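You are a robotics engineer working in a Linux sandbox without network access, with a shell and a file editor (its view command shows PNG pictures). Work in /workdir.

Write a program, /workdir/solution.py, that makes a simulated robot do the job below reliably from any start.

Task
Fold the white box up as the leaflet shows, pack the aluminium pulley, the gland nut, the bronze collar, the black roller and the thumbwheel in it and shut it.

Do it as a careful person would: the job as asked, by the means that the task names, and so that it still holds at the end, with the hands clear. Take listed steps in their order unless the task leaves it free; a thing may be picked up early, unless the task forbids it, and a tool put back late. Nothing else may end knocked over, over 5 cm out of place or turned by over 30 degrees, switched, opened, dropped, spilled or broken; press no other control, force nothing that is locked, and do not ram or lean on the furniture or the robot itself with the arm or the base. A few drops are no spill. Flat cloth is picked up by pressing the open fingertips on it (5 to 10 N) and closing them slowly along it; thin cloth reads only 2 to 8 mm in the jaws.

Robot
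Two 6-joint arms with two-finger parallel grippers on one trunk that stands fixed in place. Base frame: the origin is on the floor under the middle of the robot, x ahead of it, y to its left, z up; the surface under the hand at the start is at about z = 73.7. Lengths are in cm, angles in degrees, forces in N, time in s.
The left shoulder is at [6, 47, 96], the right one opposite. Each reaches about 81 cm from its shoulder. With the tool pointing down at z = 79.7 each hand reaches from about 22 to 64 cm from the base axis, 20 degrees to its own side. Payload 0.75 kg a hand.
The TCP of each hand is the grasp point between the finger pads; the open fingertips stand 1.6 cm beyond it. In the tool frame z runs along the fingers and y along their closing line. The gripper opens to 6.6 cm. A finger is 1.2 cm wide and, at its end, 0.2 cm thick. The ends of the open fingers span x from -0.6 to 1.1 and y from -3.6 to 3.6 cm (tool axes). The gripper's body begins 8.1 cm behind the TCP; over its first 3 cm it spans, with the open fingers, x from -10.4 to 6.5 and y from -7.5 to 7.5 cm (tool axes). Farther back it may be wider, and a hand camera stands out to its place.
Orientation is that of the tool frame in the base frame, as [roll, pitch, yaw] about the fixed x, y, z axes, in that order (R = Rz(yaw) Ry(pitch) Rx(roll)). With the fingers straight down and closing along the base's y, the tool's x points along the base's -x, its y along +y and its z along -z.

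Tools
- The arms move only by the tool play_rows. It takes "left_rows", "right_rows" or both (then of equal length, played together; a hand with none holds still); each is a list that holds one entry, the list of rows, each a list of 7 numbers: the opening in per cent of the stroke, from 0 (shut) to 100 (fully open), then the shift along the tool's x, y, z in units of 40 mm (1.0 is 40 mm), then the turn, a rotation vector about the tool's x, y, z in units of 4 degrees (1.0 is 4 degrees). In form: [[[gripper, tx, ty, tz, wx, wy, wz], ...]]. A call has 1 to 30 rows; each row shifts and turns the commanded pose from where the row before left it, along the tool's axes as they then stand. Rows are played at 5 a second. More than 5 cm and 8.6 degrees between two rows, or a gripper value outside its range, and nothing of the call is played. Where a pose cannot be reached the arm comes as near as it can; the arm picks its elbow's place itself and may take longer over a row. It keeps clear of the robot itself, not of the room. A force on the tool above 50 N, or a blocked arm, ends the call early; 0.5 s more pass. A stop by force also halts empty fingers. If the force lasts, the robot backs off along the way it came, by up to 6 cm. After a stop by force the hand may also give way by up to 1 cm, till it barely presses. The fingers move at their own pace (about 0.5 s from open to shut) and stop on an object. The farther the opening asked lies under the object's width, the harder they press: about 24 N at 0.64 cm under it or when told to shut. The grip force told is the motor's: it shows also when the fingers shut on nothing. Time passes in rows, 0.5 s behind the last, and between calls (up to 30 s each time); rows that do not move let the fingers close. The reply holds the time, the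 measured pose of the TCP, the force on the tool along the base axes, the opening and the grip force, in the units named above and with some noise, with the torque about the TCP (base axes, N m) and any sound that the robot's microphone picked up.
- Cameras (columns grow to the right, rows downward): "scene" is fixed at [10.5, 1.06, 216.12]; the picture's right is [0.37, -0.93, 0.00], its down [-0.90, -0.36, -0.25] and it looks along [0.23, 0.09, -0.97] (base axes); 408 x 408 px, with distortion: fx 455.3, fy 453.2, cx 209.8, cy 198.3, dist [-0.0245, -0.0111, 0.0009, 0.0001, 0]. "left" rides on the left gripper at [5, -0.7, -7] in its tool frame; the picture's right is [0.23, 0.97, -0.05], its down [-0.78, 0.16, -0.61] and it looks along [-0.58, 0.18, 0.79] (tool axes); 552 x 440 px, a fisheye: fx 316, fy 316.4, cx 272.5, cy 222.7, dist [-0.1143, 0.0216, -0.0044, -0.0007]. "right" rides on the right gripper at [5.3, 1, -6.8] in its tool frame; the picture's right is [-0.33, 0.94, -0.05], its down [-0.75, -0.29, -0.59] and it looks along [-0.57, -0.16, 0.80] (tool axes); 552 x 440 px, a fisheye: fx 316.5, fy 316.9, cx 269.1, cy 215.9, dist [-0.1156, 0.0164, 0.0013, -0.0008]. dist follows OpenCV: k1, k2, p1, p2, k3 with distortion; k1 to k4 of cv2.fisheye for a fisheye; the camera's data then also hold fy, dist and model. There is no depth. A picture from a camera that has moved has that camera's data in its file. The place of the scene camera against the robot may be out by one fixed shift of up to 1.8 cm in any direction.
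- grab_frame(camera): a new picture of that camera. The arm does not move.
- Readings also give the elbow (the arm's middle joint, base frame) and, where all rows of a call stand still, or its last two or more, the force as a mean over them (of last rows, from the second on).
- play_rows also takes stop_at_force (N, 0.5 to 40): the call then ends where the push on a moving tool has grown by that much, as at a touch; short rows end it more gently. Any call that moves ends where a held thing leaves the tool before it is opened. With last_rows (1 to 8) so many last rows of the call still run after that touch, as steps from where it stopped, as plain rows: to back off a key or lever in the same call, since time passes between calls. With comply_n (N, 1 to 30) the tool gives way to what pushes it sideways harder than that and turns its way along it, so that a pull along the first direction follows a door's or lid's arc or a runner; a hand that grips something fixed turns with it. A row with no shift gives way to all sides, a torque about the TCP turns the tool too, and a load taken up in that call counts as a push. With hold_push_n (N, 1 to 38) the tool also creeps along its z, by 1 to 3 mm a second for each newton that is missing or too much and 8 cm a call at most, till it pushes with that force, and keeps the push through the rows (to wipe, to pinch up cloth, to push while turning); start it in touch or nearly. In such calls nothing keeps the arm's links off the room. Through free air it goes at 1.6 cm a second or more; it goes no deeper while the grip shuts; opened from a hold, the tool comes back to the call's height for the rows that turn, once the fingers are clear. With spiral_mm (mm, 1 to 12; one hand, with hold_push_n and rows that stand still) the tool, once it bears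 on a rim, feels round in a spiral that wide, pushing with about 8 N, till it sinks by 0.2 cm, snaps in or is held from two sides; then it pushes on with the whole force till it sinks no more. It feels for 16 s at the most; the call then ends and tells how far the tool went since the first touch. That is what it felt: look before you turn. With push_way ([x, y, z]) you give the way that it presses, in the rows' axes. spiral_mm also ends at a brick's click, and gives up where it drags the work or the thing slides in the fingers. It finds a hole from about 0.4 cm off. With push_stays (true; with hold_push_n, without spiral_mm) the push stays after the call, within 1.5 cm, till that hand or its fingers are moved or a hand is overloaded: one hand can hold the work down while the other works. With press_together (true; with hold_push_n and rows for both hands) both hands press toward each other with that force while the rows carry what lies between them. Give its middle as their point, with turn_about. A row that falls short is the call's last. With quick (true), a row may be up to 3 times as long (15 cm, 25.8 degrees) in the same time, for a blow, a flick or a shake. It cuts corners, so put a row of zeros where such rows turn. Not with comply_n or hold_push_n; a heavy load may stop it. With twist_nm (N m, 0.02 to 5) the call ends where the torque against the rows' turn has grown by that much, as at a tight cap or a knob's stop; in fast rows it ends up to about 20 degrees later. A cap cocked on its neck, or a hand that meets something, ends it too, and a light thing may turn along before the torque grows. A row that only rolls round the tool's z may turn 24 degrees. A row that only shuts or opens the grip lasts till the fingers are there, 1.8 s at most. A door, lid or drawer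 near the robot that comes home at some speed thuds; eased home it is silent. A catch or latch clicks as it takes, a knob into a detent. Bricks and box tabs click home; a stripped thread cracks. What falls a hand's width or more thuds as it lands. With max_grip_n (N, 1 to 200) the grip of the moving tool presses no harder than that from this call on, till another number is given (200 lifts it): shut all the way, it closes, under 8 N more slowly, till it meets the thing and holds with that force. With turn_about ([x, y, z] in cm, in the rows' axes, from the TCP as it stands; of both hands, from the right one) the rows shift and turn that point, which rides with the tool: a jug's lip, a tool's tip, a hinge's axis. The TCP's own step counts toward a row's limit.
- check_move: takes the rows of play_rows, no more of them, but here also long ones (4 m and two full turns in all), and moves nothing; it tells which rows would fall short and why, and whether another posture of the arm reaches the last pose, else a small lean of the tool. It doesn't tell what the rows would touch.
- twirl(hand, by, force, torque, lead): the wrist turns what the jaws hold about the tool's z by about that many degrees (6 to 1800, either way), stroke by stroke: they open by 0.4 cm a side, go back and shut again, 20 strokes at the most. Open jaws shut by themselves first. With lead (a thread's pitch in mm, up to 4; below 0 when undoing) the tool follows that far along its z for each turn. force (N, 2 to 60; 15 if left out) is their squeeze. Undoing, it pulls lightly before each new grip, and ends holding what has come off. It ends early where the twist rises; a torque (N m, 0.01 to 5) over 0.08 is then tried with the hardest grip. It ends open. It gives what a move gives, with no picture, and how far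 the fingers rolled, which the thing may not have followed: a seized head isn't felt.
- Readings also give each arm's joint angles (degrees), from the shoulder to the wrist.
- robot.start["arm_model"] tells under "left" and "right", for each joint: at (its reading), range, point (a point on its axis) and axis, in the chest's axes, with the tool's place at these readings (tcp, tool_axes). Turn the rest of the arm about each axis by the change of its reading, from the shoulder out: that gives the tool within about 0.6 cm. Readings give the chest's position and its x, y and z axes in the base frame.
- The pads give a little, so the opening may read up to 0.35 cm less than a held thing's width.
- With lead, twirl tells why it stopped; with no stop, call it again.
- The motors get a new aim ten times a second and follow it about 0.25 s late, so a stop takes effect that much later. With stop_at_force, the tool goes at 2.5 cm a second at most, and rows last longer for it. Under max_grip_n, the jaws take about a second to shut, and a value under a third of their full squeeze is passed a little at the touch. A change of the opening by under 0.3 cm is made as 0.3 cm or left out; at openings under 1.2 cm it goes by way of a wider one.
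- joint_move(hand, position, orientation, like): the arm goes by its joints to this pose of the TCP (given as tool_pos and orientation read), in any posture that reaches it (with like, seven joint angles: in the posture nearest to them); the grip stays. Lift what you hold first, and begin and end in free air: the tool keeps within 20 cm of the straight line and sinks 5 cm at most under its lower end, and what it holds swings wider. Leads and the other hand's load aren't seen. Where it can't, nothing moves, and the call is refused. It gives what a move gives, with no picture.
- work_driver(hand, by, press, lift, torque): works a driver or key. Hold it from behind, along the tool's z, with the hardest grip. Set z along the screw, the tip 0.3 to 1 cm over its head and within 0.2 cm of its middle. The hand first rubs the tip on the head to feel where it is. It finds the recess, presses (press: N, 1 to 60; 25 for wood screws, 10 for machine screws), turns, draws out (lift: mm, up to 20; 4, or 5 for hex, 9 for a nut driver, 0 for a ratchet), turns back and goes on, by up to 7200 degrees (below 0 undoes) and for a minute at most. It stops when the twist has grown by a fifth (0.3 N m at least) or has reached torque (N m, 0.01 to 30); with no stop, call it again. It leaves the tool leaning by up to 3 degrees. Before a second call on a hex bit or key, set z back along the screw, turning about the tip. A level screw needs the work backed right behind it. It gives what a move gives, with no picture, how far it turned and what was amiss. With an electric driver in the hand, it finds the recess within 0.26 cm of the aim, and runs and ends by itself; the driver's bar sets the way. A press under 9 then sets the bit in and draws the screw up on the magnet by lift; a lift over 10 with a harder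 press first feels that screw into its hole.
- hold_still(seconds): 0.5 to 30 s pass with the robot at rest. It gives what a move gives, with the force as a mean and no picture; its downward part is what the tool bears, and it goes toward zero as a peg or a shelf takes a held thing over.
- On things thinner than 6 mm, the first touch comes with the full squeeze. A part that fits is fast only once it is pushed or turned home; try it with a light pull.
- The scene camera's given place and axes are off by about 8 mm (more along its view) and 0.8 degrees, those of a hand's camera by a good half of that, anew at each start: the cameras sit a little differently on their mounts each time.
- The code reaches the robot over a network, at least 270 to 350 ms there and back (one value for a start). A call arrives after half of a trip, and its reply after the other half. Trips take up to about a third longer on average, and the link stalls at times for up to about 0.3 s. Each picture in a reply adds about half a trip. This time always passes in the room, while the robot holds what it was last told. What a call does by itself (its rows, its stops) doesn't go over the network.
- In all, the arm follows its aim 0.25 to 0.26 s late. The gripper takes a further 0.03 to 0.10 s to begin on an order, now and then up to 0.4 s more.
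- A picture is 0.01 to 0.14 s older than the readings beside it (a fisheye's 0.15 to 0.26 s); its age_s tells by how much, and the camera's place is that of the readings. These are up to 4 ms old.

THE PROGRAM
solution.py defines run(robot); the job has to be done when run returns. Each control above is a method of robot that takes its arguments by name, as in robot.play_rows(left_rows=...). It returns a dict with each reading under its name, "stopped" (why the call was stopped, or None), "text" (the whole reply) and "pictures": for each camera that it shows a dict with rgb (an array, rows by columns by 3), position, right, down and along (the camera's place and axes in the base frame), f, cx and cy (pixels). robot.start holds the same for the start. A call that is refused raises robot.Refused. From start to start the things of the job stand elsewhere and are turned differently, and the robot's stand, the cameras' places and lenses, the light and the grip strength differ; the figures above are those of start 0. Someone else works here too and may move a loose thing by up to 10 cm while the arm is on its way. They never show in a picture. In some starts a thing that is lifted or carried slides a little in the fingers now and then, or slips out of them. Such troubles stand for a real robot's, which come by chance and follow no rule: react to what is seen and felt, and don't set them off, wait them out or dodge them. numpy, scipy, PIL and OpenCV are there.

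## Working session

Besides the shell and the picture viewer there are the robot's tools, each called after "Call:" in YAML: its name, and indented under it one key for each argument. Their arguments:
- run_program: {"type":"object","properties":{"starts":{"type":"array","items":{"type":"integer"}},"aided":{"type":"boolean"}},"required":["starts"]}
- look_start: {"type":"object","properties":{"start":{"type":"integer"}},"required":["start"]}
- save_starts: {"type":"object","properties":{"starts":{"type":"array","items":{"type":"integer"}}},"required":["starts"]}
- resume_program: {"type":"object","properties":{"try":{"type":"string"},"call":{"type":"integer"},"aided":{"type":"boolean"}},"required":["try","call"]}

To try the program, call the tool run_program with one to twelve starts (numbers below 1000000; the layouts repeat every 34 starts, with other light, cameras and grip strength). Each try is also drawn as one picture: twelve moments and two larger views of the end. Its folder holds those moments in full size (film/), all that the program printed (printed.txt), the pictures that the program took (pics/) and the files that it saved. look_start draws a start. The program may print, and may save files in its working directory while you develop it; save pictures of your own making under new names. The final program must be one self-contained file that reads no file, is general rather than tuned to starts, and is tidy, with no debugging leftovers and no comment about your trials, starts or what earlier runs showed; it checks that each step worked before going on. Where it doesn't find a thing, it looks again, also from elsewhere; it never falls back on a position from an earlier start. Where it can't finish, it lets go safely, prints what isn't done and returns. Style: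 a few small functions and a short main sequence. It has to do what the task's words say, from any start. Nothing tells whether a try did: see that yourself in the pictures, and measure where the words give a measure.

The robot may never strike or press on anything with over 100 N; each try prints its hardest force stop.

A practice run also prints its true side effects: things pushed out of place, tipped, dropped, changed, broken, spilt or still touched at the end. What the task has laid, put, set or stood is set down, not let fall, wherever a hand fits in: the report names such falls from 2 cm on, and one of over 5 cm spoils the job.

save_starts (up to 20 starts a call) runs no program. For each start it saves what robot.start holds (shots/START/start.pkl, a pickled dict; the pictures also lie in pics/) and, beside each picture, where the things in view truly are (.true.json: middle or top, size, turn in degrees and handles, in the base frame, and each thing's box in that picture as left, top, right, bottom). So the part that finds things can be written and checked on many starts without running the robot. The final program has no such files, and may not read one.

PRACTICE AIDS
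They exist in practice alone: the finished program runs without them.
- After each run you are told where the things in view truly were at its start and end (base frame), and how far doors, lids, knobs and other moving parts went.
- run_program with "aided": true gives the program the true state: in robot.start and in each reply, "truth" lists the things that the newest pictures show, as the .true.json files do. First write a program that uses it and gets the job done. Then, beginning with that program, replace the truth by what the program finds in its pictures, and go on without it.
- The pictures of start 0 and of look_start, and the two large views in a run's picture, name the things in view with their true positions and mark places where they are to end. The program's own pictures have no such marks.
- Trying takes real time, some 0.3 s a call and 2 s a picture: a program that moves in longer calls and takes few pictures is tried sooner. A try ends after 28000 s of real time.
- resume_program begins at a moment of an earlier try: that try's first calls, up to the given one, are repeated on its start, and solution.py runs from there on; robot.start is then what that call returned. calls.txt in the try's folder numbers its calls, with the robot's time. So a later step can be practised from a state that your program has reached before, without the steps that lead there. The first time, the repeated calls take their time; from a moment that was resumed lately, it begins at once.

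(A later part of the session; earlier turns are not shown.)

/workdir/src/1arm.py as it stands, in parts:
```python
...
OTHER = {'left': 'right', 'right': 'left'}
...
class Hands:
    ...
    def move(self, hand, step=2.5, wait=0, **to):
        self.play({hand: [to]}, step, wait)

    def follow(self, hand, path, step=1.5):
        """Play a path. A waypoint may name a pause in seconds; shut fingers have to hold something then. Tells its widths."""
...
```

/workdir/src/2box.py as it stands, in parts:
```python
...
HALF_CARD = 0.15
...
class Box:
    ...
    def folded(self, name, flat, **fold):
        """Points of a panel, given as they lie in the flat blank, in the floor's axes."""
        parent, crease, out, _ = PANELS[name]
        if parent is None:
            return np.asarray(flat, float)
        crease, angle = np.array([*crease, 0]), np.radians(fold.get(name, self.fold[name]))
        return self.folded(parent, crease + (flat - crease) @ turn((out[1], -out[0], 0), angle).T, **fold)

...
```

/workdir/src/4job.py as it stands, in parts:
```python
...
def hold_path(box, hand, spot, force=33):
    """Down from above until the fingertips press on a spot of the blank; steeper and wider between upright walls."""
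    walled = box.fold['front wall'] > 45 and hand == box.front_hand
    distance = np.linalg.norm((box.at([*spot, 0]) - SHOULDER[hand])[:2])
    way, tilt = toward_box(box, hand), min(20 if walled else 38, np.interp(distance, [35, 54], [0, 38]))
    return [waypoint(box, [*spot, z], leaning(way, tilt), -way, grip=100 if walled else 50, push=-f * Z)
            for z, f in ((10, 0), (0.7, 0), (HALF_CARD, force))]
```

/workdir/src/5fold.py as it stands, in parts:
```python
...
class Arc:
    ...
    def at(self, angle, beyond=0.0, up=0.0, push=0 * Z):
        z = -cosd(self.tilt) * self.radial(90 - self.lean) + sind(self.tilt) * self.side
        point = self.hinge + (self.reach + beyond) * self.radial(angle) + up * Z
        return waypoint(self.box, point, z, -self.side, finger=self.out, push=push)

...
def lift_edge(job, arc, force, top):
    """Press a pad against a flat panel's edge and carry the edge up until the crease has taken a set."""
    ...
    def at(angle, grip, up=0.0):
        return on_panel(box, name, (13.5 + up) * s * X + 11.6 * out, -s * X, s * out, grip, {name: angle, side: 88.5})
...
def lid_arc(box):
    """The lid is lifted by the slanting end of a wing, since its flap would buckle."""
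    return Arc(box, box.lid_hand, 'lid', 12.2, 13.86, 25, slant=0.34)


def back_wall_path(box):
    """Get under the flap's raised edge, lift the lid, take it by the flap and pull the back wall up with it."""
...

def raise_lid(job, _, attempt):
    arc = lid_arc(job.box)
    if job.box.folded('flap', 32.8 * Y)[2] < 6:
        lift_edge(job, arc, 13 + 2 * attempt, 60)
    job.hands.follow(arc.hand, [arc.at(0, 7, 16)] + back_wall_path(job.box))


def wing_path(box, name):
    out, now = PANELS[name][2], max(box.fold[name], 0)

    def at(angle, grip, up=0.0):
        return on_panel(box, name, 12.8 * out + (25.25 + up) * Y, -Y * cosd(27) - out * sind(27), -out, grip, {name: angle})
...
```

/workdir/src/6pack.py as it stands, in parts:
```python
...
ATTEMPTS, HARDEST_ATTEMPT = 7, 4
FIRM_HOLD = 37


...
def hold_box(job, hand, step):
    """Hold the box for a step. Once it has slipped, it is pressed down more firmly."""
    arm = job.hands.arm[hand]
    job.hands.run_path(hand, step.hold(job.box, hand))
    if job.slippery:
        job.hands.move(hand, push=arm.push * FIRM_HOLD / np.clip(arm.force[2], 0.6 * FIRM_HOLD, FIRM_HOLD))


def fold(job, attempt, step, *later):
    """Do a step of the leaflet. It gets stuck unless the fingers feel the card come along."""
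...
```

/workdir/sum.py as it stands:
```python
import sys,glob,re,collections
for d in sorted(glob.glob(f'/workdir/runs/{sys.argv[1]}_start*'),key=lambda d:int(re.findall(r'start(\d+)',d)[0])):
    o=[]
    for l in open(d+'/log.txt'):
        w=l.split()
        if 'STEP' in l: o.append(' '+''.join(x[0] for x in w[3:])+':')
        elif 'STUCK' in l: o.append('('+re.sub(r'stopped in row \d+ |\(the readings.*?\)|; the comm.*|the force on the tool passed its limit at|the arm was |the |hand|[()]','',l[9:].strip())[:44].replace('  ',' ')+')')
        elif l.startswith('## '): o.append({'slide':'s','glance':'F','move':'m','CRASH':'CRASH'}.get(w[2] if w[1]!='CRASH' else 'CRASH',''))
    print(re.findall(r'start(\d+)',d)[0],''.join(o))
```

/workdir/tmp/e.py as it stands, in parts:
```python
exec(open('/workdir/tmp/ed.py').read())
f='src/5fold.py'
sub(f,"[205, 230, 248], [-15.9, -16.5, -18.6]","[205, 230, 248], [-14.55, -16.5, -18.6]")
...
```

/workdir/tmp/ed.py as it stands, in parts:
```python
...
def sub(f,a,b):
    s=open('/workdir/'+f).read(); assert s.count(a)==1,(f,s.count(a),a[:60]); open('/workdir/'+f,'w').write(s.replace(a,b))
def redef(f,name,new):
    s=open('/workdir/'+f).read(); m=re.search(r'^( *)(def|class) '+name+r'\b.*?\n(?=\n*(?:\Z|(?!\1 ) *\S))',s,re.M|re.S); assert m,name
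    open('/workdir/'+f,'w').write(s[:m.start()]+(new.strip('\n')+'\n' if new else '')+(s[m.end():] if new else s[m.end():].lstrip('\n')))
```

```bash
cd /workdir && cat src/1arm.py
```

```text
"""Fold the white mailer box up, pack the five parts in it and shut it.

The hands' cameras find the flat blank, the leaflet and the parts, and the blank's outline calibrates both arms. For each fold
one hand holds the card down while the other works; the box is first slid, and parts are set aside, till both hands have room.
Lengths are in cm, forces in N, and angles in degrees except for joint angles and yaws, which are in radians.
"""
import contextlib
import copy
import functools
from collections import namedtuple

import cv2
import numpy as np
from scipy.optimize import least_squares
from scipy.spatial import ConvexHull
from scipy.spatial.distance import cdist
from scipy.spatial.transform import Rotation as Rot

# ---- The arms ----

X, Y, Z = np.eye(3)
SIDE = {'left': 1.0, 'right': -1.0}
OTHER = {'left': 'right', 'right': 'left'}
SHOULDER = {hand: np.array([6, 47 * s, 96]) for hand, s in SIDE.items()}
UPPER_ARM, FOREARM, WRIST_TO_TCP = np.array([5.955, 0.0, 30.0]), 30.0, 19.97
TIP = np.array([0.27, 0.0, 1.58])
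TOOL_AXES = np.array([[0, 0, 1.0], [0, 1, 0], [-1, 0, 0]])
JOINT_RANGE = np.radians([[-170, 170], [-100, 67], [20, 174], [-170, 170], [8, 122], [-171, 171]])
STIFFNESS = np.array([80.0, 350, 280, 65, 120, 20])
FRICTION = np.radians([0.25, 0.2, 0.45, 0.08, 0.15, 0.3])
LOAD_FRICTION = np.radians([0, 0.072, 0, 0, 0, 0])
# A joint that is asked for more than this counts as blocked.
MOST_TORQUE = STIFFNESS * np.radians(6.6)
# Balls (middle in tool axes from the fingertips, radius) that cover the open gripper and its cameras.
HAND = np.array([(x, s * y, z, r) for x, y, z, r in [(0, 3.4, -0.5, 0.5), (-0.1, 3.8, -2, 0.9), (-0.3, 4.2, -4, 1.3),
                                                     (-0.5, 5.2, -8, 2.2), (0, 5.4, -11.2, 2.2)] for s in (1, -1)]
                + [(4.8, 0, -9.2, 1.8), (-8, 0, -11.8, 3), (-4, 0, -13.5, 3), (0, 0, -15, 4), (0, 0, -21.5, 4.5)])


def unit(v):
    return np.asarray(v, float) / np.linalg.norm(v)


def sind(a):
    return np.sin(np.radians(a))


def cosd(a):
    return np.cos(np.radians(a))


def turn(axis, angle):
    """Rotation matrix about a unit axis by an angle in radians."""
    k = np.array([[0, -axis[2], axis[1]], [axis[2], 0, -axis[0]], [-axis[1], axis[0], 0]])
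    return np.eye(3) + np.sin(angle) * k + (1 - np.cos(angle)) * k @ k


def rotvec(R):
    return Rot.from_matrix(R).as_rotvec()


def rotmat(v):
    return Rot.from_rotvec(v).as_matrix()


def frame(z, x):
    """Tool orientation with the fingers along z and the camera's side toward x."""
    z = unit(z)
    x = unit(x - z * np.dot(x, z))
    return np.column_stack([x, np.cross(z, x), z])


def chain(hand, q):
    """Joint axes, points on them, fingertip position and tool orientation."""
    s = -SIDE[hand]
    waist = turn(Z, s * q[0])
    shoulder = SHOULDER[hand]
    elbow = shoulder + waist @ turn(Y, q[1]) @ UPPER_ARM
    fore = waist @ turn(Y, q[1] + q[2] - np.pi / 2) @ turn(X, s * q[3])
    wrist = elbow + fore[:, 0] * FOREARM
    R = fore @ turn(Y, q[4]) @ turn(X, s * q[5]) @ TOOL_AXES
    axes = np.array([s * Z, waist[:, 1], waist[:, 1], s * fore[:, 0], fore[:, 1], s * R[:, 2]])
    return axes, np.array([shoulder, shoulder, elbow, wrist, wrist, wrist]), wrist + R @ (WRIST_TO_TCP * Z + TIP), R


def wrist_from_shoulder(hand, tip, R):
    return tip - R @ (WRIST_TO_TCP * Z + TIP) - SHOULDER[hand]


def solve_joints(hand, tip, R):
    """Joint angles that put the fingertips at a pose, or point the stretched arm at it."""
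    s, w = -SIDE[hand], wrist_from_shoulder(hand, tip, R)
    upper, bend = np.linalg.norm(UPPER_ARM), np.arctan2(UPPER_ARM[0], UPPER_ARM[2])
    d = np.clip(np.linalg.norm(w), 1, upper + FOREARM - 0.01)
    lift = np.arccos((upper ** 2 + d ** 2 - FOREARM ** 2) / (2 * upper * d))
    elbow = np.pi - np.arccos((upper ** 2 + FOREARM ** 2 - d ** 2) / (2 * upper * FOREARM))
    arm = [s * np.arctan2(w[1], w[0]), np.arccos(unit(w)[2]) - lift - bend, elbow + bend]
    M = (turn(Z, s * arm[0]) @ turn(Y, arm[1] + arm[2] - np.pi / 2)).T @ R @ TOOL_AXES.T
    return np.array(arm + [s * np.arctan2(M[1, 0], -M[2, 0]), np.arccos(np.clip(M[0, 0], -1, 1)),
                           s * np.arctan2(M[0, 1], M[0, 2])])


def gravity_torque(hand, q):
    axes, points, tip, R = chain(hand, q)
    shoulder, elbow, wrist = points[1:4]
    torque = np.zeros(6)
    for joints, mass, place in ((2, 0.79, 0.31 * shoulder + 0.69 * elbow), (3, 0.73, 0.38 * elbow + 0.62 * wrist),
                                (6, 0.72, tip + R @ [-1.9, 0, -12.0])):
        torque[:joints] += np.sum(axes * np.cross(place - points, -0.0981 * mass * Z), axis=1)[:joints]
    return torque


def balls(path):
    return np.concatenate([to['tip'] + HAND[:, :3] @ to['R'].T for to in path]), np.tile(HAND[:, 3], len(path))


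def gap(these, those):
    """The least distance between two sets of balls."""
    return (cdist(these[0], those[0]) - np.reshape(these[1], (-1, 1)) - those[1]).min()


class Arm:
    """One arm: its readings, its commanded pose and its calibration."""

    def __init__(self, hand, reading):
        self.hand = hand
        self.adjust(np.zeros(11))
        self.lean, self.push, self.grip = np.zeros(6), np.zeros(3), 100.0
        self.read(reading)
        self.command = chain(hand, self.q)[2:]
        self.aim = self.q.copy()
        self.goal = self.pose()

    def adjust(self, errors):
        """Set the joints' offsets and the base's tilt and shift, each in units of its usual size."""
        self.offset = errors[:6] * np.radians([0.6, 0.5, 0.5, 2.5, 2, 2.5])
        self.tilt = rotmat(np.radians([*errors[6:8], 0]) * 0.25)
        self.shift = errors[8:] * 0.3 + SHOULDER[self.hand] - self.tilt @ SHOULDER[self.hand]

    def read(self, reading):
        h = self.hand
        q = np.radians(np.delete(reading[h + '_joint angles'], 2))
        seen = Rot.from_euler('xyz', reading[h + '_orientation'], degrees=True).as_matrix()
        axes, points, tip, R = chain(h, q)
        A = np.vstack([np.cross(axes, tip - points).T * 0.06, axes.T, np.eye(6)])
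        b = np.r_[(reading[h + '_tool_pos'] + seen @ TIP - tip) * 0.06, rotvec(seen @ R.T), np.zeros(6)]
        self.q = q + np.linalg.lstsq(A, b, rcond=None)[0]
        self.width, self.force = reading[h + '_width'], np.array(reading[h + '_ft_force'])

    def pose(self, q=None):
        tip, R = chain(self.hand, (self.q if q is None else q) + self.offset)[2:]
        return self.tilt @ tip + self.shift, self.tilt @ R

    def ideal(self, tip, R, **_):
        return self.hand, (tip - self.shift) @ self.tilt, self.tilt.T @ R

    def joints_for(self, tip, R):
        q = solve_joints(*self.ideal(tip, R)) - self.offset
        if np.any(q < JOINT_RANGE[:, 0]) or np.any(q > JOINT_RANGE[:, 1]):
            raise Stuck(f'the {self.hand} hand cannot reach {np.round(tip, 1)}')
        return q

    def slack(self, path):
        """How much reach, joint travel and waist torque is left along a path, in cm (4 degrees or 0.2 N m count as one)."""
        q = np.unwrap([solve_joints(*self.ideal(**to)) - self.offset for to in path], axis=0)
        q -= 2 * np.pi * np.round(q.mean(axis=0) / (2 * np.pi))
        reach = max(np.linalg.norm(wrist_from_shoulder(*self.ideal(**to))) for to in path)
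        travel = np.minimum(q.min(axis=0) - JOINT_RANGE[:, 0], JOINT_RANGE[:, 1] - q.max(axis=0))
        twist = max(abs(np.cross(to['tip'] - SHOULDER[self.hand], to.get('push', Z))[2]) for to in path) / 100
        return np.r_[59.3 - reach, np.degrees(travel) / 4, (MOST_TORQUE[0] - twist) / 0.2]

    def give(self, way):
        """How far the tips yield along a direction, in cm for each newton."""
        axes, points, tip, _ = chain(self.hand, self.q)
        return np.sum((np.cross(axes, tip - points) @ way) ** 2 / STIFFNESS) / 100

    def rows_to(self, tip, R, grip, push):
        """Rows that bring the true fingertips to a pose, allowing for sag, friction and a wanted push."""
        q = self.joints_for(tip, R)
        self.lean = np.clip(self.lean + (q - self.aim) / np.radians(0.06), -1, 1)
        self.aim, self.goal, self.grip, self.push = q, (tip, R), grip, push
        axes, points = chain(self.hand, q)[:2]
        weight, torque = gravity_torque(self.hand, q), np.cross(axes, tip - points) @ push / 100
        q = q + (torque / max(1, *np.abs(torque) / MOST_TORQUE) - weight) / STIFFNESS
        q = q + self.lean * (FRICTION + LOAD_FRICTION * np.abs(weight))
        (p0, R0), (p1, R1) = self.command, chain(self.hand, q)[2:]
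        self.command = p1, R1
        shift, spin = p1 - R1 @ TIP - p0 + R0 @ TIP, rotvec(R0.T @ R1)
        n = int(max(np.linalg.norm(shift) / 4.8, np.linalg.norm(spin) / np.radians(8.4))) + 1
        return [[float(v) for v in (grip, *(shift @ R0 @ rotmat(spin * i / n) / n / 4), *(np.degrees(spin) / n / 4))]
                for i in range(n)]


class Stuck(Exception):
    """A step cannot be carried out."""


class Unseen(Stuck):
    """A thing shows in none of the pictures."""


class Hands:
    """Both arms. free_air(points) tells how far some points are from everything but the hands."""

    def __init__(self, robot, free_air):
        self.robot, self.free_air = robot, free_air
        self.arm = {h: Arm(h, robot.start) for h in SIDE}
        self.reply, self.clicks = robot.start, 0

    def take(self, reply):
        self.reply = reply
        self.clicks += str(reply.get('heard')).count('click')
        for arm in self.arm.values():
            arm.read(reply)
        dev_reply(self, reply)  # dev
        if reply['stopped']:
            raise Stuck(reply['stopped'])

    def crowding(self, hand, start, end):
        """How close a swing between two sets of joint angles comes to anything, and how far it sinks, summed along it."""
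        arm, (tip, R) = self.arm[hand], self.arm[OTHER[hand]].goal
        path = [dict(zip(('tip', 'R'), arm.pose(q))) for q in np.linspace(start, end, int(10 * np.abs(end - start).max()) + 2)]
        (points, radii), other = balls(path), balls([dict(tip=tip, R=R)])
        gaps = np.minimum(self.free_air(points), (cdist(points, other[0]) - other[1]).min(axis=1)) - radii
        heights = np.array([to['tip'][2] for to in path])
        gaps = np.minimum(gaps.reshape(len(path), -1).min(axis=1), heights - min(heights[[0, -1]]) + 6)
        return np.maximum(2.5 - gaps, 0).sum()

    def swing(self, hand, aim):
        arm = self.arm[hand]
        q = aim - gravity_torque(hand, aim) / STIFFNESS
        tip, R = chain(hand, q)[2:]
        for _ in range(4):
            with contextlib.suppress(self.robot.Refused):
                reply = self.robot.joint_move(hand=hand, position=(tip - R @ TIP).tolist(),
                                              orientation=Rot.from_matrix(R).as_euler('xyz', degrees=True).tolist(),
                                              like=np.insert(np.degrees(q), 2, 0).tolist())
                arm.lean = np.sign(aim - arm.aim)
                arm.command, arm.aim, arm.goal, arm.push = (tip, R), aim, arm.pose(aim), 0 * Z
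                return self.take(reply)
        raise Stuck(f'the {hand} arm finds no way to {np.round(tip, 1)}')

    def go(self, hand, to):
        """Swing by the joints through free air to a waypoint, with the shoulder raised on the way where that is needed."""
        start, end = self.arm[hand].q, self.arm[hand].joints_for(to['tip'], to['R'])
        ways = [[end]] + [[start + t * (end - start) - [0, lift, 0, 0, 0, 0] for t in stops] + [end]
                          for lift in (0.2, 0.45) for stops in ([0.5], [0], [1], [0, 1])]

        def cost(way):
            return sum(3 + self.crowding(hand, a, b) for a, b in zip([start] + way, way))
        dev_way(hand, to, ways, cost)  # dev
        for aim in ways[0] if cost(ways[0]) < 6 else min(ways, key=cost):
            self.swing(hand, aim)

    def park(self, hand):
        rest = np.array([28, 44 * SIDE[hand], 104.0])
        if not np.allclose(self.arm[hand].goal[0], rest):
            self.go(hand, dict(tip=rest, R=frame(-Z, -X)))

    def play(self, paths, step=2.5, wait=0):
        """Run each hand through its waypoints (dicts of tip, R, grip, push), both hands in step."""
        rows = {h: [] for h in paths}
        for points in zip(*paths.values()):
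            legs, n = {}, 1
            for h, to in zip(paths, points):
                arm = self.arm[h]
                p, R = arm.goal
                shift, spin = to.get('tip', p) - p, rotvec(R.T @ to.get('R', R))
                legs[h] = p, shift, R, spin, to.get('grip', arm.grip), arm.push, to.get('push', arm.push) - arm.push
                n = max(n, np.linalg.norm(shift) / step, np.linalg.norm(spin) / np.radians(7), np.linalg.norm(legs[h][-1]) / 4)
            for t in np.linspace(0, 1, int(np.ceil(n)) + 1)[1:]:
                for h, (p, shift, R, spin, grip, push, more) in legs.items():
                    rows[h] += self.arm[h].rows_to(p + t * shift, R @ rotmat(t * spin), grip, push + t * more)
                for h in rows:
                    rows[h] += [[rows[h][-1][0]] + [0.0] * 6] * (max(map(len, rows.values())) - len(rows[h]))
        for h in rows:
            rows[h] += [[rows[h][-1][0]] + [0.0] * 6] * wait
        for i in range(0, max(map(len, rows.values())), 30):
            self.take(self.robot.play_rows(**{h + '_rows': [rows[h][i:i + 30]] for h in rows}))

    def move(self, hand, step=2.5, wait=0, **to):
        self.play({hand: [to]}, step, wait)

    def follow(self, hand, path, step=1.5):
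        """Play a path. A waypoint may name a pause in seconds; shut fingers have to hold something then. Tells its widths."""
        ends, widths = sorted({i + 1 for i, to in enumerate(path) if 'pause' in to} | {len(path)}), []
        for start, end in zip([0] + ends, ends):
            last = path[end - 1]
            self.play({hand: path[start:end]}, step, wait=round(5 * last.get('pause', 0)))
            if 'pause' in last and last['grip'] == 0:
                widths.append(self.arm[hand].width)
                if widths[-1] < 0.1:
                    raise Stuck(f'the {hand} hand holds nothing')
        return widths

    def run_path(self, hand, path, step=2.5):
        self.go(hand, path[0])
        self.follow(hand, path, step)

    def open(self, hand):
        """Open the fingers and let the arm come to rest."""
        self.arm[hand].grip = 100
        self.take(self.robot.play_rows(**{hand + '_rows': [[[100] + [0] * 6] * 3]}))

    def let_go(self, *which):
        tips = {hand: self.arm[hand].pose()[0] for hand in which}
        self.play({hand: [dict(push=0 * Z, tip=tip), dict(tip=tip + 10 * Z)] for hand, tip in tips.items()})

    def retreat(self):
        """Open both hands where they are, draw them back and park them."""
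        for hand, arm in sorted(self.arm.items(), key=lambda item: -item[1].push[2]):
            tip, R = arm.pose()
            if tip[2] < 100:
                with contextlib.suppress(Stuck):
                    if arm.width < 3:
                        self.open(hand)
                for way in (4 * Z + 2 * unit(SHOULDER[hand] - tip) - 5 * R[:, 2], 8 * Z, 8 * Z + 4 * unit(tip - SHOULDER[hand])):
                    with contextlib.suppress(Stuck):
                        self.go(hand, dict(tip=tip + way, R=R))
                        break
            with contextlib.suppress(Stuck):
                self.park(hand)
```

```bash
cd /workdir && cat src/4job.py src/2box.py; cat dev/y14.py; cat mky.py
```

```text
# ---- Finding things and finding room ----

# First views of the table: the fingertips' x and y, and how far the fingers lean ahead and inward.
SURVEY = [(28, 46, -3, 0), (42, 44, 15, 0), (40, 18, 28, 10), (33, 15, 6, 12), (29, 14, -8, 8)]


def stand_gap(points):
    return ((points - [STAND_EDGE, 0, STAND_TOP]) @ np.array([X, unit([0.15, 0, 1])]).T).max(axis=1)


def leaning(way, tilt):
    return way * sind(tilt) - Z * cosd(tilt)


def outward(hand, point):
    return unit((point - SHOULDER[hand]) * [1, 1, 0])


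def nearer_hand(point):
    return 'left' if point[1] > 0 else 'right'


class Job:
    """The hands, and what their cameras have found of the box, the parts, the table and the leaflet."""

    def __init__(self, robot):
        self.robot, self.hands, self.done, self.slippery = robot, Hands(robot, self.free_air), set(), False
        self.box = self.leaflet = self.table = self.ground = self.parts = None
        self.camera = {hand: Camera(arm, self.picture(hand)) for hand, arm in self.hands.arm.items()}

    def picture(self, hand):
        return self.robot.grab_frame(camera=hand)['pictures'][hand]

    def snap(self, hand, to):
        self.hands.go(hand, to)
        self.hands.open(hand)
        return self.camera[hand].view(self.picture(hand))

    def room(self, hand, path):
        """What a path has left, in cm, from each of the arm's limits, from the leaflet and from the robot's stand."""
        points, radii = balls(path)
        return [*self.hands.arm[hand].slack(path), (self.leaflet.gap(points) - radii).min(), (stand_gap(points) - radii).min()]

    def free_air(self, points):
        gaps = [stand_gap(points)]
        if self.leaflet:
            gaps += [self.leaflet.gap(points), cdist(points, self.box.points()).min(axis=1), points[:, 2] - self.box.middle[2] - 2]
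        return np.min(gaps, axis=0)

    def survey_views(self, shift=0):
        views = {}
        for hand, s in SIDE.items():
            self.hands.park(OTHER[hand])
            views[hand] = [self.snap(hand, dict(tip=np.array([x, s * (y + shift), 106.0]),
                                                R=frame([sind(ahead), -s * sind(inward), -1], -X)))
                           for x, y, ahead, inward in SURVEY]
            self.hands.park(hand)
        return views

    def close_poses(self, hand, count=6):
        """Poses that look at the blank from close by, with the arm's joints as different as they can be."""
        chance, arm, camera, poses = np.random.default_rng(0), self.hands.arm[hand], self.camera[hand], []
        for x, y, swing, tilt, roll in chance.uniform([-4, -5, -1, 5, -2.3], [4, 18, 1, 55, 2.3], (500, 5)):
            target = self.box.at([x, y, 0])
            way = turn(Z, swing) @ outward(hand, target)
            R = frame(leaning(way, tilt), -way) @ turn(Z, roll)
            to = dict(tip=target - R @ (28 * camera.aim + camera.mount.place), R=R)
            if to['tip'][2] > target[2] + 11 and min(self.room(hand, [to])) > 3 and self.leaflet.gap(to['tip'][None]) > 18:
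                poses.append((arm.joints_for(**to), to))
        chosen = poses[:1]
        while len(chosen) < min(count, len(poses)):
            chosen.append(max(poses, key=lambda pose: min(np.linalg.norm(pose[0] - q) for q, _ in chosen)))
        return [to for _, to in sorted(chosen, key=lambda pose: pose[0][5])]

    def study(self, views):
        for hand, own in views.items():
            if self.camera[hand].learn(own) < 0.7:
                raise Stuck(f'the {hand} camera does not show its fingers')
        return [self.camera[hand].read(view) for hand, own in views.items() for view in own]

    def survey(self, attempt):
        """Find everything on the table, and calibrate the arms against the flat blank."""
        taken, arms = self.survey_views(2 * attempt), self.hands.arm.values()
        views = self.study(taken)
        self.box = find_blank(views, 74)
        errors = calibrate(arms, views, self.box, np.zeros(22), (40, 30, 20, 12, 6, 3))
        self.leaflet = Leaflet(views, self.box)
        for hand in SIDE:
            taken[hand] = taken[hand] + [self.snap(hand, to) for to in self.close_poses(hand)]
            self.hands.park(hand)
        calibrate(arms, self.study(taken), self.box, errors, (30, 15, 8, 4, 3, 3))
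        self.leaflet, self.table = Leaflet(views, self.box), find_table(views, self.box)
        self.ground = self.box.middle[2] - HALF_CARD
        self.parts = find_parts(views, [48, 0, self.ground], (30, 62), 0.2)

    def lookout(self, hand, target, height):
        """The steepest view of a point from a height for which the hand has room."""
        camera, (tip, R) = self.camera[hand], self.hands.arm[OTHER[hand]].goal
        others = balls([dict(tip=tip, R=R)]), (self.box.points(), 0)

        def pose(tilt):
            R = frame(leaning(outward(hand, target), tilt), -X)
            sight = R @ camera.aim
            return dict(tip=target + sight * height / sight[2] - R @ camera.mount.place, R=R)
        return max(map(pose, range(0, 50, 5)),
                   key=lambda to: min(2, *self.room(hand, [to]), *[gap(balls([to]), other) - 4 for other in others]))

    def view_of(self, hand, target, height):
        return self.camera[hand].read(self.snap(hand, self.lookout(hand, target, height)))

    def view_of_box(self, hand):
        return self.view_of(hand, self.box.at([0, 12 if hand == self.box.lid_hand else -2, 0]), 41)

    def look(self, hoped=()):
        """Find the box again with both hands' cameras, and how far some folds have come that were hoped for."""
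        views = []
        for hand in SIDE:
            self.hands.park(OTHER[hand])
            views.append(self.view_of_box(hand))
            self.hands.park(hand)
        loose = [name for name in ('back wall', 'lid') if self.box.fold[name]]
        guesses = [{name: share * hoped[name] for name in hoped} for share in (1, 0.6, 0.3) if hoped] + [{}]
        fits = [track(views, self.leaflet, self.box.moved(self.box.place(), guess), loose, hoped) for guess in guesses]
        self.box = max(fits, key=lambda fit: fit[1])[0]
        return views

    def glance(self, hand):
        """Find the box again while the other hand holds it."""
        before = self.box.middle
        self.box = track([self.view_of_box(hand)], self.leaflet, self.box)[0]
        if np.linalg.norm(self.box.middle - before) > 1.5:
            raise Stuck('the box has moved')

    def find_part(self, name):
        """Look at a part from close by; if it is not where it was, look over the whole table."""
        for shift in (0, 5, 10):
            if name in self.parts:
                spot = self.parts.pop(name)
                self.hands.park(OTHER[nearer_hand(spot)])
                self.parts |= find_parts([self.view_of(nearer_hand(spot), spot, 27)], spot, (12, 12), 0.28)
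                if name in self.parts:
                    return self.parts[name]
            views = [self.camera[hand].read(view) for hand, own in self.survey_views(shift).items() for view in own]
            self.parts |= find_parts(views, [48, 0, self.ground], (30, 62), 0.2)
        raise Unseen(f'the {name} is not to be seen')


def best_place(job, box, plan, result):
    """The nearest place with room for the paths of plan(box) and for the box, before and after it is folded as in result."""
    shapes = box.local(np.array([box.points(), box.moved(box.place(), result).points()]))
    nearest = np.where(shapes[..., 2].max(axis=0) > 1, STAND_EDGE, STAND_EDGE - 6)
    on_table = [[-9.5 if result.get('lid', 0) > 80 else -4, y, 0] for y in (-6, 8)]

    def room(place):
        trial = box.moved(place)
        points = trial.at(shapes)
        return np.r_[np.ravel([job.room(*work) for work in plan(trial).items()]), job.leaflet.gap(points[0]).min(),
                     (points[..., 0] - nearest).min(), job.table.inside(trial.at(on_table))]

    def settle(first):
        def cramp(d):
            left = room(here + d * scale)
            return np.r_[np.minimum(left - 2.2, 0), 3 * np.minimum(left - 0.8, 0), 0.04 * d]
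        place = here + least_squares(cramp, first, ftol=0.01, x_scale=5).x * scale
        return place, room(place).min()
    here, scale = box.place(), np.array([1, 1, 0.05])
    best = here, room(here).min()
    for first in ([0, 0, 0], [0, -10, 6], [0, 10, -6], [0, -10, -6], [0, 10, 6]):
        if best[1] < 0.9:
            found = settle(first)
            best = found if found[1] > best[1] + 0.3 else best
    DEV['room'] = room(best[0])  # dev
    return best[0]


def toward_box(box, hand):
    return -Y if hand == box.lid_hand else Y


def waypoint(box, point, z, x, grip=100, finger=0 * X, push=0 * X):
    """Puts the lowest corner of the fingertips, or of the pad on the side `finger`, at a point of the box."""
    A = box.axes()
    R = frame(A @ z, A @ x)
    corner = -0.49 * np.clip(R[2, 0] * 5, -1, 1) * R[:, 0] + np.sign(R[:, 1] @ A @ finger) * 0.033 * grip * R[:, 1]
    return dict(tip=box.at(point) - corner, R=R, grip=grip, push=A @ push)


def hold_path(box, hand, spot, force=33):
    """Down from above until the fingertips press on a spot of the blank; steeper and wider between upright walls."""
    walled = box.fold['front wall'] > 45 and hand == box.front_hand
    distance = np.linalg.norm((box.at([*spot, 0]) - SHOULDER[hand])[:2])
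    way, tilt = toward_box(box, hand), min(20 if walled else 38, np.interp(distance, [35, 54], [0, 38]))
    return [waypoint(box, [*spot, z], leaning(way, tilt), -way, grip=100 if walled else 50, push=-f * Z)
            for z, f in ((10, 0), (0.7, 0), (HALF_CARD, force))]


# ---- The box ----

def mirrored(half):
    return half + [(-x, y) for x, y in half[::-1]]


def rim(corners, step=3):
    """Points round a polygon, at most a step apart."""
    return np.concatenate([np.linspace(a, b, int(np.linalg.norm(b - a) / step) + 1, endpoint=False)
                           for a, b in zip(np.array(corners), np.roll(corners, -1, axis=0))])


# The blank in cm from the middle of its floor, x away from the robot and y toward the lid.
# Each panel: its parent, a point on its crease, the way from the crease outward, its outline.
PANELS = {
    'floor': (None, None, None, mirrored([(10.15, -8.15), (10.15, 8.15)])),
    'front wall': ('floor', (0, -8.15), -Y, mirrored([(10.3, -13.25), (10.3, -8.15)])),
    'wall top': ('front wall', (0, -13.25), -Y, mirrored([(10.0, -13.93), (10.0, -13.25)])),
    'inner wall': ('wall top', (0, -13.93), -Y, mirrored(
        [(4.0, -18.85), (4.1, -19.1), (7.3, -19.1), (7.4, -18.85), (9.7, -18.85), (9.95, -13.93)])),
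    'back wall': ('floor', (0, 8.15), Y, mirrored([(10.15, 8.15), (10.15, 13.26)])),
    'lid': ('back wall', (0, 13.26), Y, mirrored([(9.8, 13.26), (9.8, 28.58)])),
    'flap': ('lid', (0, 28.58), Y, mirrored([(9.2, 28.58), (8.2, 32.8)])),
}
for name, s in (('near', -1), ('far', 1)):
    PANELS[name + ' side'] = ('floor', (10.15 * s, 0), s * X, [
        (s * x, y) for x, y in [(10.15, -7.83), (15.27, -7.83), (15.27, 7.83), (10.15, 7.83)]])
    PANELS[name + ' front ear'] = (name + ' side', (12.7 * s, -7.83), -Y, [
        (s * x, y) for x, y in [(10.4, -13.7), (14.1, -13.7), (15.1, -11.9), (15.1, -7.83), (10.4, -7.83)]])
    PANELS[name + ' back ear'] = (name + ' side', (12.7 * s, 7.83), Y, [
        (s * x, y) for x, y in [(10.4, 7.83), (15.1, 7.83), (15.1, 11.8), (14.1, 13.55), (10.4, 13.55)]])
    PANELS[name + ' wing'] = ('lid', (9.7 * s, 22.3), s * X, [
        (s * x, y) for x, y in [(9.7, 13.7), (11.5, 14.6), (13, 16.25), (14.1, 18.55), (14.1, 26.3), (9.7, 27.8)]])
OUTLINE = mirrored([
    (4.0, -18.85), (4.1, -19.1), (7.3, -19.1), (7.4, -18.85), (9.7, -18.85), (9.95, -13.7), (14.1, -13.7), (15.1, -11.9),
    (15.1, -7.83), (15.27, -7.83), (15.27, 7.83), (15.1, 7.83), (15.1, 11.8), (14.1, 13.55), (9.7, 13.55), (11.5, 14.6),
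    (13, 16.25), (14.1, 18.55), (14.1, 26.3), (9.7, 27.8), (9.7, 28.58), (9.2, 28.58), (8.2, 32.8)])
HALF_CARD = 0.15
RIMS = {name: rim([(x, y, 0) for x, y in panel[3]]) for name, panel in PANELS.items()}
CUTS = {name: points[cdist(points[:, :2], rim(OUTLINE, 0.1)).min(axis=1) < 0.1]
        for name in PANELS for points in [rim(RIMS[name], 0.7)]}


class Box:
    """Where the blank lies and how far each of its creases is folded, in degrees."""

    def __init__(self, middle, yaw):
        self.middle, self.yaw = np.array(middle, float), yaw
        self.way = 1.0 if np.cos(yaw) > 0 else -1.0
        self.lid_hand, self.front_hand = list(SIDE)[::int(self.way)]
        self.fold = {name: 0.0 for name in PANELS}

    def axes(self):
        return turn(Z, self.yaw) * [self.way, 1, 1]

    def at(self, point):
        return self.middle + np.asarray(point) @ self.axes().T

    def local(self, point):
        return (point - self.middle) @ self.axes()

    def holds(self, point):
        return np.all(np.abs(self.local(point)[:2]) < [9.5, 7.2])

    def folded(self, name, flat, **fold):
        """Points of a panel, given as they lie in the flat blank, in the floor's axes."""
        parent, crease, out, _ = PANELS[name]
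        if parent is None:
            return np.asarray(flat, float)
        crease, angle = np.array([*crease, 0]), np.radians(fold.get(name, self.fold[name]))
        return self.folded(parent, crease + (flat - crease) @ turn((out[1], -out[0], 0), angle).T, **fold)

    def faces(self):
        """For each panel: points round its rim, and its normal."""
        for name, rim in RIMS.items():
            points = self.at(self.folded(name, np.r_[rim, [rim[0] + Z]]))
            yield points[:-1], points[-1] - points[0]

    def points(self):
        return np.concatenate([points for points, _ in self.faces()])

    def cuts(self):
        """Points along the card's cut edges."""
        return self.at(np.concatenate([self.folded(name, points) for name, points in CUTS.items()]))

    def place(self):
        return np.array([*self.middle[:2], self.yaw])

    def moved(self, place, fold=()):
        """The same box at another place (x, y, yaw), with some folds changed."""
        box = copy.copy(self)
        box.middle, box.yaw, box.fold = np.array([*place[:2], self.middle[2]]), place[2], self.fold | dict(fold)
        return box
def experiment(job):
    job.slippery = False
    S = FOLDS + [SHUT]
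    for i in range(len(FOLDS)):
        if S[i].name not in job.done: persist(job, fold, *S[i:])
    persist(job, make_room, [(packing_paths, {}), plan_of(SHUT)])
    for name in PARTS:
        if name not in job.done: persist(job, pack, name)
    persist(job, fold, SHUT)
# mky.py EXPERIMENT_FILE STEP RUN:START... : dev build that goes on from the program's own state before a step (no truth needed)
import sys,pickle,base64,zlib,subprocess,numpy as np
D=[]
for s in sys.argv[3:]:
    d='/workdir/runs/%s_start%s'%tuple(s.split(':')); t=[float(l.split()[1]) for l in open(d+'/log.txt') if 'STEP '+sys.argv[2] in l][0]
    f=open(d+'/looks.pkl','rb'); first=l=pickle.load(f)
    while float(l['t'])<=t: last=l; l=pickle.load(f)
    for c in first['camera'].values(): c['clear']=c['clear'].astype(np.uint8)
    D.append(dict(state=last['state'],camera=first['camera']))
blob=base64.b85encode(zlib.compress(pickle.dumps(D)))
open('/workdir/tmp/blob.py','w').write(f'''
import base64, zlib
SAVED = pickle.loads(zlib.decompress(base64.b85decode({blob!r})))
def revive(o):
    if isinstance(o, dict):
        d = {{k: revive(v) for k, v in o.items() if k != '__class__'}}
        if '__class__' in o: c = globals()[o['__class__']]; x = c.__new__(c); x.__dict__.update(d); return x
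        return d
    return type(o)(revive(v) for v in o) if isinstance(o, (list, tuple)) else o
def restore(robot):
    job = Job(robot)
    l = min(revive(SAVED), key=lambda l: sum(np.abs(np.subtract(c.mount.focal + c.mount.centre, job.camera[h].mount.focal + job.camera[h].mount.centre)).sum() for h, c in l['camera'].items()))
    job.__dict__.update(l['state'])
    for h, c in l['camera'].items():
        a = job.hands.arm[h]; a.offset, a.tilt, a.shift = c.arm.offset, c.arm.tilt, c.arm.shift; a.goal = a.pose(); c.arm = a; c.clear = c.clear.astype(np.float32)
    job.camera = l['camera']; DEV['H'] = job.hands; DEV['box'] = job.box
    return job
def run(robot):
    try: experiment(restore(robot))
    except Exception: log('## CRASH', traceback.format_exc()); print(traceback.format_exc()[-120:])
    log('###', clock(), 'END')
''')
subprocess.run(['/workdir/mk.sh','tmp/blob.py',sys.argv[1]])
```

```bash
cd /workdir && ls runs | tail -5 && grep -n '###\|STUCK\|LOOK\|look' runs/114*/log.txt | cut -c1-220 | tail -50
```

```text
113_start204
113_start205
113_start206
113_start207
114_start201
1:### 117 STEP far side
43:## 218 look p7 box[42.6 -9.0 198.8] Ls=0/0 cpu0.2 
51:## 248 look p9 box[41.1 -6.2 195.4] Ls=0/0 cpu0.2 
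59:## 276 look p11 box[37.6 0.3 189.6] Ls=0/0 cpu0.2 
67:   STUCK the box slips under the hand that holds it
72:## 316 look p14 box[38.0 -2.3 187.0] Ls=3/0 cpu3.1 
80:## 346 look p16 box[36.8 -0.3 188.8] Ls=3/0 cpu0.2 
102:## 414 look p19 box[37.3 -0.3 187.8] Ls=90/83 cpu0.2 
103:### 414 STEP near side
110:## 443 look p21 box[43.1 -2.0 179.2] Rs=0/-0 Rfe=0/0 Rbe=0/1 cpu0.2 
133:## 512 look p24 box[43.4 -1.8 179.4] Rs=90/95 Rfe=-40/-43 Rbe=-40/-43 cpu0.2 
134:### 512 STEP near front ear
147:## 568 look p27 box[43.3 -1.6 179.9] Rfe=85/86 cpu0.2 
148:### 568 STEP near back ear
161:## 622 look p30 box[43.1 -1.8 179.4] Rbe=85/86 cpu0.2 
162:### 622 STEP far back ear
180:## 668 look p33 box[40.1 -4.3 173.1] Lbe=-40/-40 cpu0.2 
193:## 721 look p36 box[40.3 -4.6 173.1] Lbe=85/85 cpu0.2 
194:### 721 STEP far front ear
201:## 749 look p38 box[35.6 0.7 183.1] Lfe=-40/-39 cpu0.2 
214:## 805 look p41 box[35.8 0.7 182.8] Lfe=85/86 cpu0.2 
215:### 805 STEP front wall
263:## 920 look p44 box[35.8 1.2 182.8] F=90/89 T=90/91 I=90/89 cpu0.2 
264:### 920 STEP back wall
271:## 945 look p46 box[35.2 -3.0 180.7] B=0/-0 Lid=0/0 cpu0.2 
283:   STUCK the right hand holds nothing
289:## 1004 look p49 box[34.2 -1.5 181.6] B=4/-0 Lid=-4/0 cpu2.4 
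301:   STUCK the right hand holds nothing
307:## 1065 look p52 box[33.1 -0.2 182.6] B=4/-0 Lid=-3/1 cpu2.4 
314:## 1094 look p54 box[35.1 -2.5 179.1] B=-1/-1 Lid=3/1 cpu0.3 
329:   STUCK stopped in row 10 (left hand): the force on the tool passed its limit at 52 N (the readings are from after the stop); the commanded pose is now the measured one
334:## 1164 look p57 box[34.6 -2.9 177.4] B=37/37 Lid=12/12 cpu1.9 
343:   STUCK the right hand holds nothing
349:## 1216 look p60 box[33.4 -1.4 178.4] B=38/36 Lid=10/12 cpu1.6 
356:## 1242 look p62 box[35.1 -2.8 179.3] B=38/36 Lid=8/11 cpu0.3 
364:   STUCK the right hand holds nothing
370:## 1290 look p65 box[33.9 -1.3 180.8] B=39/36 Lid=8/12 cpu1.7 
377:## 1317 look p67 box[35.1 -2.8 179.3] B=39/36 Lid=8/11 cpu0.2 
386:   STUCK the right hand holds nothing
392:## 1367 look p70 box[34.2 -1.4 180.1] B=37/36 Lid=11/12 cpu1.8 
401:   STUCK the right hand holds nothing
429:### 1406 END
```

```bash
cd /workdir && cat mk.sh final.sh tmp/ed.py; ls dev; cat dev/dev*.py 2>/dev/null | head -120
```

```text
#!/bin/bash
cd /workdir; cat src/[1-9]*.py dev/devlog.py dev/wrap.py "$@" > solution.py && python -c "import ast;ast.parse(open('solution.py').read())"
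#!/bin/bash
cd /workdir; cat src/[1-9]*.py | grep -v '# dev$' > solution.py && python -c "import ast;ast.parse(open('solution.py').read())"; grep -n 'DEV\|log(' solution.py | grep -v np.log; wc solution.py
import re
def sub(f,a,b):
    s=open('/workdir/'+f).read(); assert s.count(a)==1,(f,s.count(a),a[:60]); open('/workdir/'+f,'w').write(s.replace(a,b))
def redef(f,name,new):
    s=open('/workdir/'+f).read(); m=re.search(r'^( *)(def|class) '+name+r'\b.*?\n(?=\n*(?:\Z|(?!\1 ) *\S))',s,re.M|re.S); assert m,name
    open('/workdir/'+f,'w').write(s[:m.start()]+(new.strip('\n')+'\n' if new else '')+(s[m.end():] if new else s[m.end():].lstrip('\n')))
arm.py
base0.py
box.py
cam.py
cheat.py
devlog.py
dry.py
e1.py
e10.py
e11.py
e12.py
e13.py
e14.py
e15.py
e16.py
e17.py
e18.py
e19.py
e2.py
e20.py
e21.py
e22.py
e23.py
e2lib.py
e3.py
e4.py
e5.py
e6.py
e7.py
e8.py
e9.py
flat.py
kin.py
lid.py
p0.py
pack.py
see.py
steps.py
wrap.py
x0.py
x1.py
y0.py
y1.py
y10.py
y11.py
y12.py
y13.py
y14.py
y2.py
y3.py
y4.py
y5.py
y9.py

import pickle
np.set_printoptions(precision=2, suppress=True, linewidth=220)
SHORT = {'left side': 'Ls', 'right side': 'Rs', 'left front ear': 'Lfe', 'right front ear': 'Rfe', 'left back ear': 'Lbe', 'right back ear': 'Rbe', 'front wall': 'F', 'wall top': 'T', 'inner wall': 'I', 'back wall': 'B', 'lid': 'Lid', 'left lid wing': 'Lw', 'right lid wing': 'Rw', 'lid flap': 'Fl'}
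TRUTH = {}
NCALL = [0]
def log(*a):
    with open('log.txt', 'a') as f: print(*a, file=f)
DEV = {}
PIV = {'Ls': (-10.15, 0), 'Rs': (10.15, 0), 'F': (0, -8.15), 'B': (0, 8.15)}
def truth(reply):
    P, yaws, b = [], [], None
    for t in reply.get('truth') or []:
        n = t['name']
        if n == 'white box': b = t; P.append((0, 0, *t['centre'][:2])); yaws.append(t['yaw'])
        elif n[10:] in SHORT:
            k = SHORT[n[10:]]; TRUTH[k] = t['now']
            if k in PIV: P.append((*PIV[k], *t['pivot'][:2]))
            if k == 'Lid' and abs(TRUTH.get('B', 0)) < 2: P.append((0, 13.26, *t['pivot'][:2]))
            if k == 'Fl' and abs(TRUTH.get('B', 0)) + abs(TRUTH.get('Lid', 0)) < 2: P.append((0, 28.58, *t['pivot'][:2]))
        elif 'white' not in n: DEV[n] = t
    if b:
        P = np.array(P); u = (P[:, 0] + 1j * P[:, 1]) * np.exp(1j * np.radians(b['yaw'])); v = P[:, 2] + 1j * P[:, 3]
        d = np.angle(np.sum(np.conj(u - u.mean()) * (v - v.mean())) + 33); c = v.mean() - u.mean() * np.exp(1j * d)
        TRUTH['box'] = (round(float(c.real), 1), round(float(c.imag), 1), b['centre'][2], round(float(b['yaw'] + np.degrees(d)), 1), b['tilt'])
    return ' '.join(f'{k}={v}' if k == 'box' else f'{k}={round(v)}' for k, v in TRUTH.items() )
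LAST = ['']
ORIGIN = np.zeros(3)
def vec(v, d=2): return '[' + ' '.join(f'{x:.{d}f}' for x in v) + ']'
def dev_reply(H, r):
    DEV['H'] = H
    extra = [l[:130] for l in r['text'].split('\n') if not l.startswith(('left_', 'right_', 'chest', 'time_s', 'left joints', 'right joints'))]
    extra += [f'{k}={r[k]}' for k in r if k not in ('text','truth','stopped','pictures','time_s','arm_model') and not k.startswith(('left', 'right', 'chest'))]
    extra = [e for e in extra if e.strip() and 'stops so far' not in e]
    t = truth(r); parts = []
    for h, a in H.arm.items():
        p = a.pose()[0]
        if np.linalg.norm(p - getattr(a, 'shown', 0)) > 0.15:
            parts.append(f"{h[0]}{vec((p-DEV['box'].middle)@DEV['box'].axes() if 'box' in DEV else p,1)} e{vec(p-a.goal[0])} F{vec(a.force,0)} w{a.width:.1f}"); a.shown = p; a.shown_goal = a.goal
    if not DEV.get('quiet') or extra or r['stopped']: log(f"{r['time_s']:.0f}", *parts, ' '.join(w for w in t.replace(', ', ',').split() if w not in LAST[0].replace(', ', ',').split()), r['stopped'] or '', *extra); LAST[0] = t
    with open('rec.pkl', 'ab') as f:
        pickle.dump(dict(t=r['time_s'], truth=dict(TRUTH), **{h: dict(q=a.q, cmd=a.command, aim=a.aim, lean=a.lean.copy(), push=a.push, pose=a.pose(), goal=a.goal, F=a.force, M=r[h + '_wrist_torque'], w=a.width, gf=r[h + '_grip_force']) for h, a in H.arm.items()}), f)
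def dev_way(hand, to, ways, cost):
    if cost(ways[0]) >= 6 and DEV.get('dry'):
        c = [cost(w) for w in ways]; log('   way', hand, vec(DEV['H'].arm[hand].goal[0], 0), vec(to['tip'], 0), f'{c[0]:.0f} -> #{np.argmin(c)} {min(c):.0f}')
```

```bash
cd /workdir/tmp && cat > e1.py <<'EOF'
from ed import *
redef('src/5fold.py','raise_lid','''
def raise_lid(job, _, attempt):
    """The holding hand eases off before the wall is pulled up, since the floor then rises against it."""
    arc = lid_arc(job.box)
    if job.box.fold['back wall'] > 28:
        return
    if job.box.folded('flap', 32.8 * Y)[2] < 6:
        lift_edge(job, arc, 13 + 2 * max(attempt, 2 * job.slippery), 60)
    job.hands.move(OTHER[arc.hand], push=-HOLD * Z)
    job.hands.follow(arc.hand, [arc.at(0, 7, 16)] + back_wall_path(job.box))
''')
sub('src/4job.py',"def hold_path(box, hand, spot, force=33):","def hold_path(box, hand, spot):")
sub('src/4job.py',"(HALF_CARD, force))]","(HALF_CARD, HOLD))]")
sub('src/4job.py',"(33, 15, 6, 12), (29, 14, -8, 8)]\n","(33, 15, 6, 12), (29, 14, -8, 8)]\nHOLD, FIRM_HOLD = 33, 37\n")
sub('src/6pack.py',"FIRM_HOLD = 37\n","")
sub('src/6pack.py','''Once it has slipped, it is pressed down more firmly."""''','''Once it has slipped, it is pressed down more firmly until all its walls are up."""''')
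sub('src/6pack.py',"    if job.slippery:\n","    if job.slippery and 'back wall' not in job.done:\n")
EOF
python e1.py && cd .. && grep -n "hold_path\|HOLD" src/*.py dev/wrap.py dev/dry.py && python mky.py dev/y14.py 'far side' 113:201
```

```text
src/4job.py:7:HOLD, FIRM_HOLD = 33, 37
src/4job.py:191:def hold_path(box, hand, spot):
src/4job.py:197:            for z, f in ((10, 0), (0.7, 0), (HALF_CARD, HOLD))]
src/5fold.py:347:    job.hands.move(OTHER[arc.hand], push=-HOLD * Z)
src/5fold.py:427:    return functools.partial(hold_path, spot=(x, y))
src/6pack.py:189:        job.hands.move(hand, push=arm.push * FIRM_HOLD / np.clip(arm.force[2], 0.6 * FIRM_HOLD, FIRM_HOLD))
```

Call:
resume_program:
  try: "113_start201"
  call: 75
  aided: true

```text
start 201: the program ran to its end; ended at 1457 s after 605 calls; force stops 0; side effects: none; picture: runs/115_start201/film.png
truly, at the start (base frame, cm): white box middle [45.8, -13.9, 74.4], turned -155.0 degrees; aluminium pulley middle [61.9, -45.5, 75.1], turned -70.0 degrees; white box inside top [45.9, -14.1, 74.5], turned -155.0 degrees; gland nut middle [36.1, 15.5, 75.1], turned 136.0 degrees; bronze collar middle [33.7, -41.3, 75.2], turned -22.0 degrees; black roller middle [43.6, 13.7, 75.1], turned 175.0 degrees; thumbwheel middle [37.7, -47.1, 75.1], turned -9.0 degrees; white box inner wall middle [38.8, 1.0, 74.4], turned to 0.0 degrees (shut 90.0, open 0.0); white box wall top middle [40.0, -1.6, 74.4], turned to 0.0 degrees (shut 90.0, open 0.0); white box front wall middle [41.3, -4.2, 74.4], turned to -0.0 degrees (shut 90.0, open 0.0); white box right front ear middle [29.8, -9.6, 74.4], turned to -0.0 degrees (shut 90.0, open 0.0); white box right lid wing middle [44.3, -38.1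, 74.4], turned to 0.0 degrees (shut 90.0, open 0.0); white box left front ear middle [52.7, 1.2, 74.4], turned to -0.0 degrees (shut 90.0, open 0.0); white box right side middle [34.3, -19.3, 74.4], turned to 0.0 degrees (shut 90.0, open 0.0); white box right back ear middle [38.9, -29.0, 74.4], turned to 0.0 degrees (shut 90.0, open 0.0); white box lid middle [54.8, -32.9, 74.4], turned to 0.0 degrees (shut 90.0, open 0.0)
truly, at the end (base frame, cm): white box inside top [39.9, -1.3, 74.5], turned 178.0 degrees
truly, parts that move: white box inner wall turns from 90 (shut) to 0 (open) degrees: 0 at the start, 0 to 110.1 on the way, 89.4 at the end; white box wall top turns from 90 (shut) to 0 (open) degrees: 0 at the start, -0.2 to 97.4 on the way, 89.8 at the end; white box front wall turns from 90 (shut) to 0 (open) degrees: -0 at the start, -2 to 91 on the way, 89.4 at the end; white box right front ear turns from 90 (shut) to 0 (open) degrees: -0 at the start, -78.9 to 158.7 on the way, 89.6 at the end; white box right lid wing turns from 90 (shut) to 0 (open) degrees: 0 at the start, 0 to 155.1 on the way, 90.7 at the end; white box left front ear turns from 90 (shut) to 0 (open) degrees: -0 at the start, -72 to 159.1 on the way, 89.6 at the end; white box right side turns from 90 (shut) to 0 (open) degrees: 0 at the start, 0 to 161.4 on the way, 90 at the end; white box right back ear turns from 90 (shut) to 0 (open) degrees: 0 at the start, -78.9 to 161.6 on the way, 89.5 at the end
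```

```bash
cd /workdir && grep -n '###\|STUCK' runs/115*/log.txt | cut -c1-200; python sum.py 115; cp -r src bak/src_115; python tmp/ends2.py 113; cat tmp/ends2.py
```

```text
1:### 117 STEP far side
51:   STUCK the box slips under the hand that holds it
87:### 357 STEP near side
118:### 454 STEP near front ear
132:### 510 STEP near back ear
146:### 564 STEP far back ear
178:### 664 STEP far front ear
199:### 747 STEP front wall
242:### 853 STEP back wall
269:### 951 STEP far wing
282:### 1006 STEP near wing
295:### 1062 STEP flap
322:### 1167 STEP PULLEY
337:### 1209 STEP NUT
352:### 1249 STEP COLLAR
367:### 1292 STEP ROLLER
381:### 1328 STEP THUMBWHEEL
396:### 1370 STEP lid
425:### 1457 END
201  fs:mmmsF(box slips under that holds it)sF ns:sF nfe:F nbe:F fbe:msF ffe:sF fw:F bw:sF fw:F nw:F f:sFs P:m N:m C:m R:m T:m l:sF
exec(open('/workdir/tmp/p.py').read())
ims=[]
for d in sorted(glob.glob(f'runs/{sys.argv[1]}_start*')):
    P=sorted(glob.glob(d+'/pics/*.png'),key=lambda p:int(os.path.basename(p).split('_')[0]))
    for p in (P[-4],P[-1]):
        im=cv2.imread(p)[0:260,106:446].copy(); cv2.putText(im,d[-3:],(5,20),0,.7,(0,255,255),2); ims.append(im[...,::-1])
sheet(ims,4)
```

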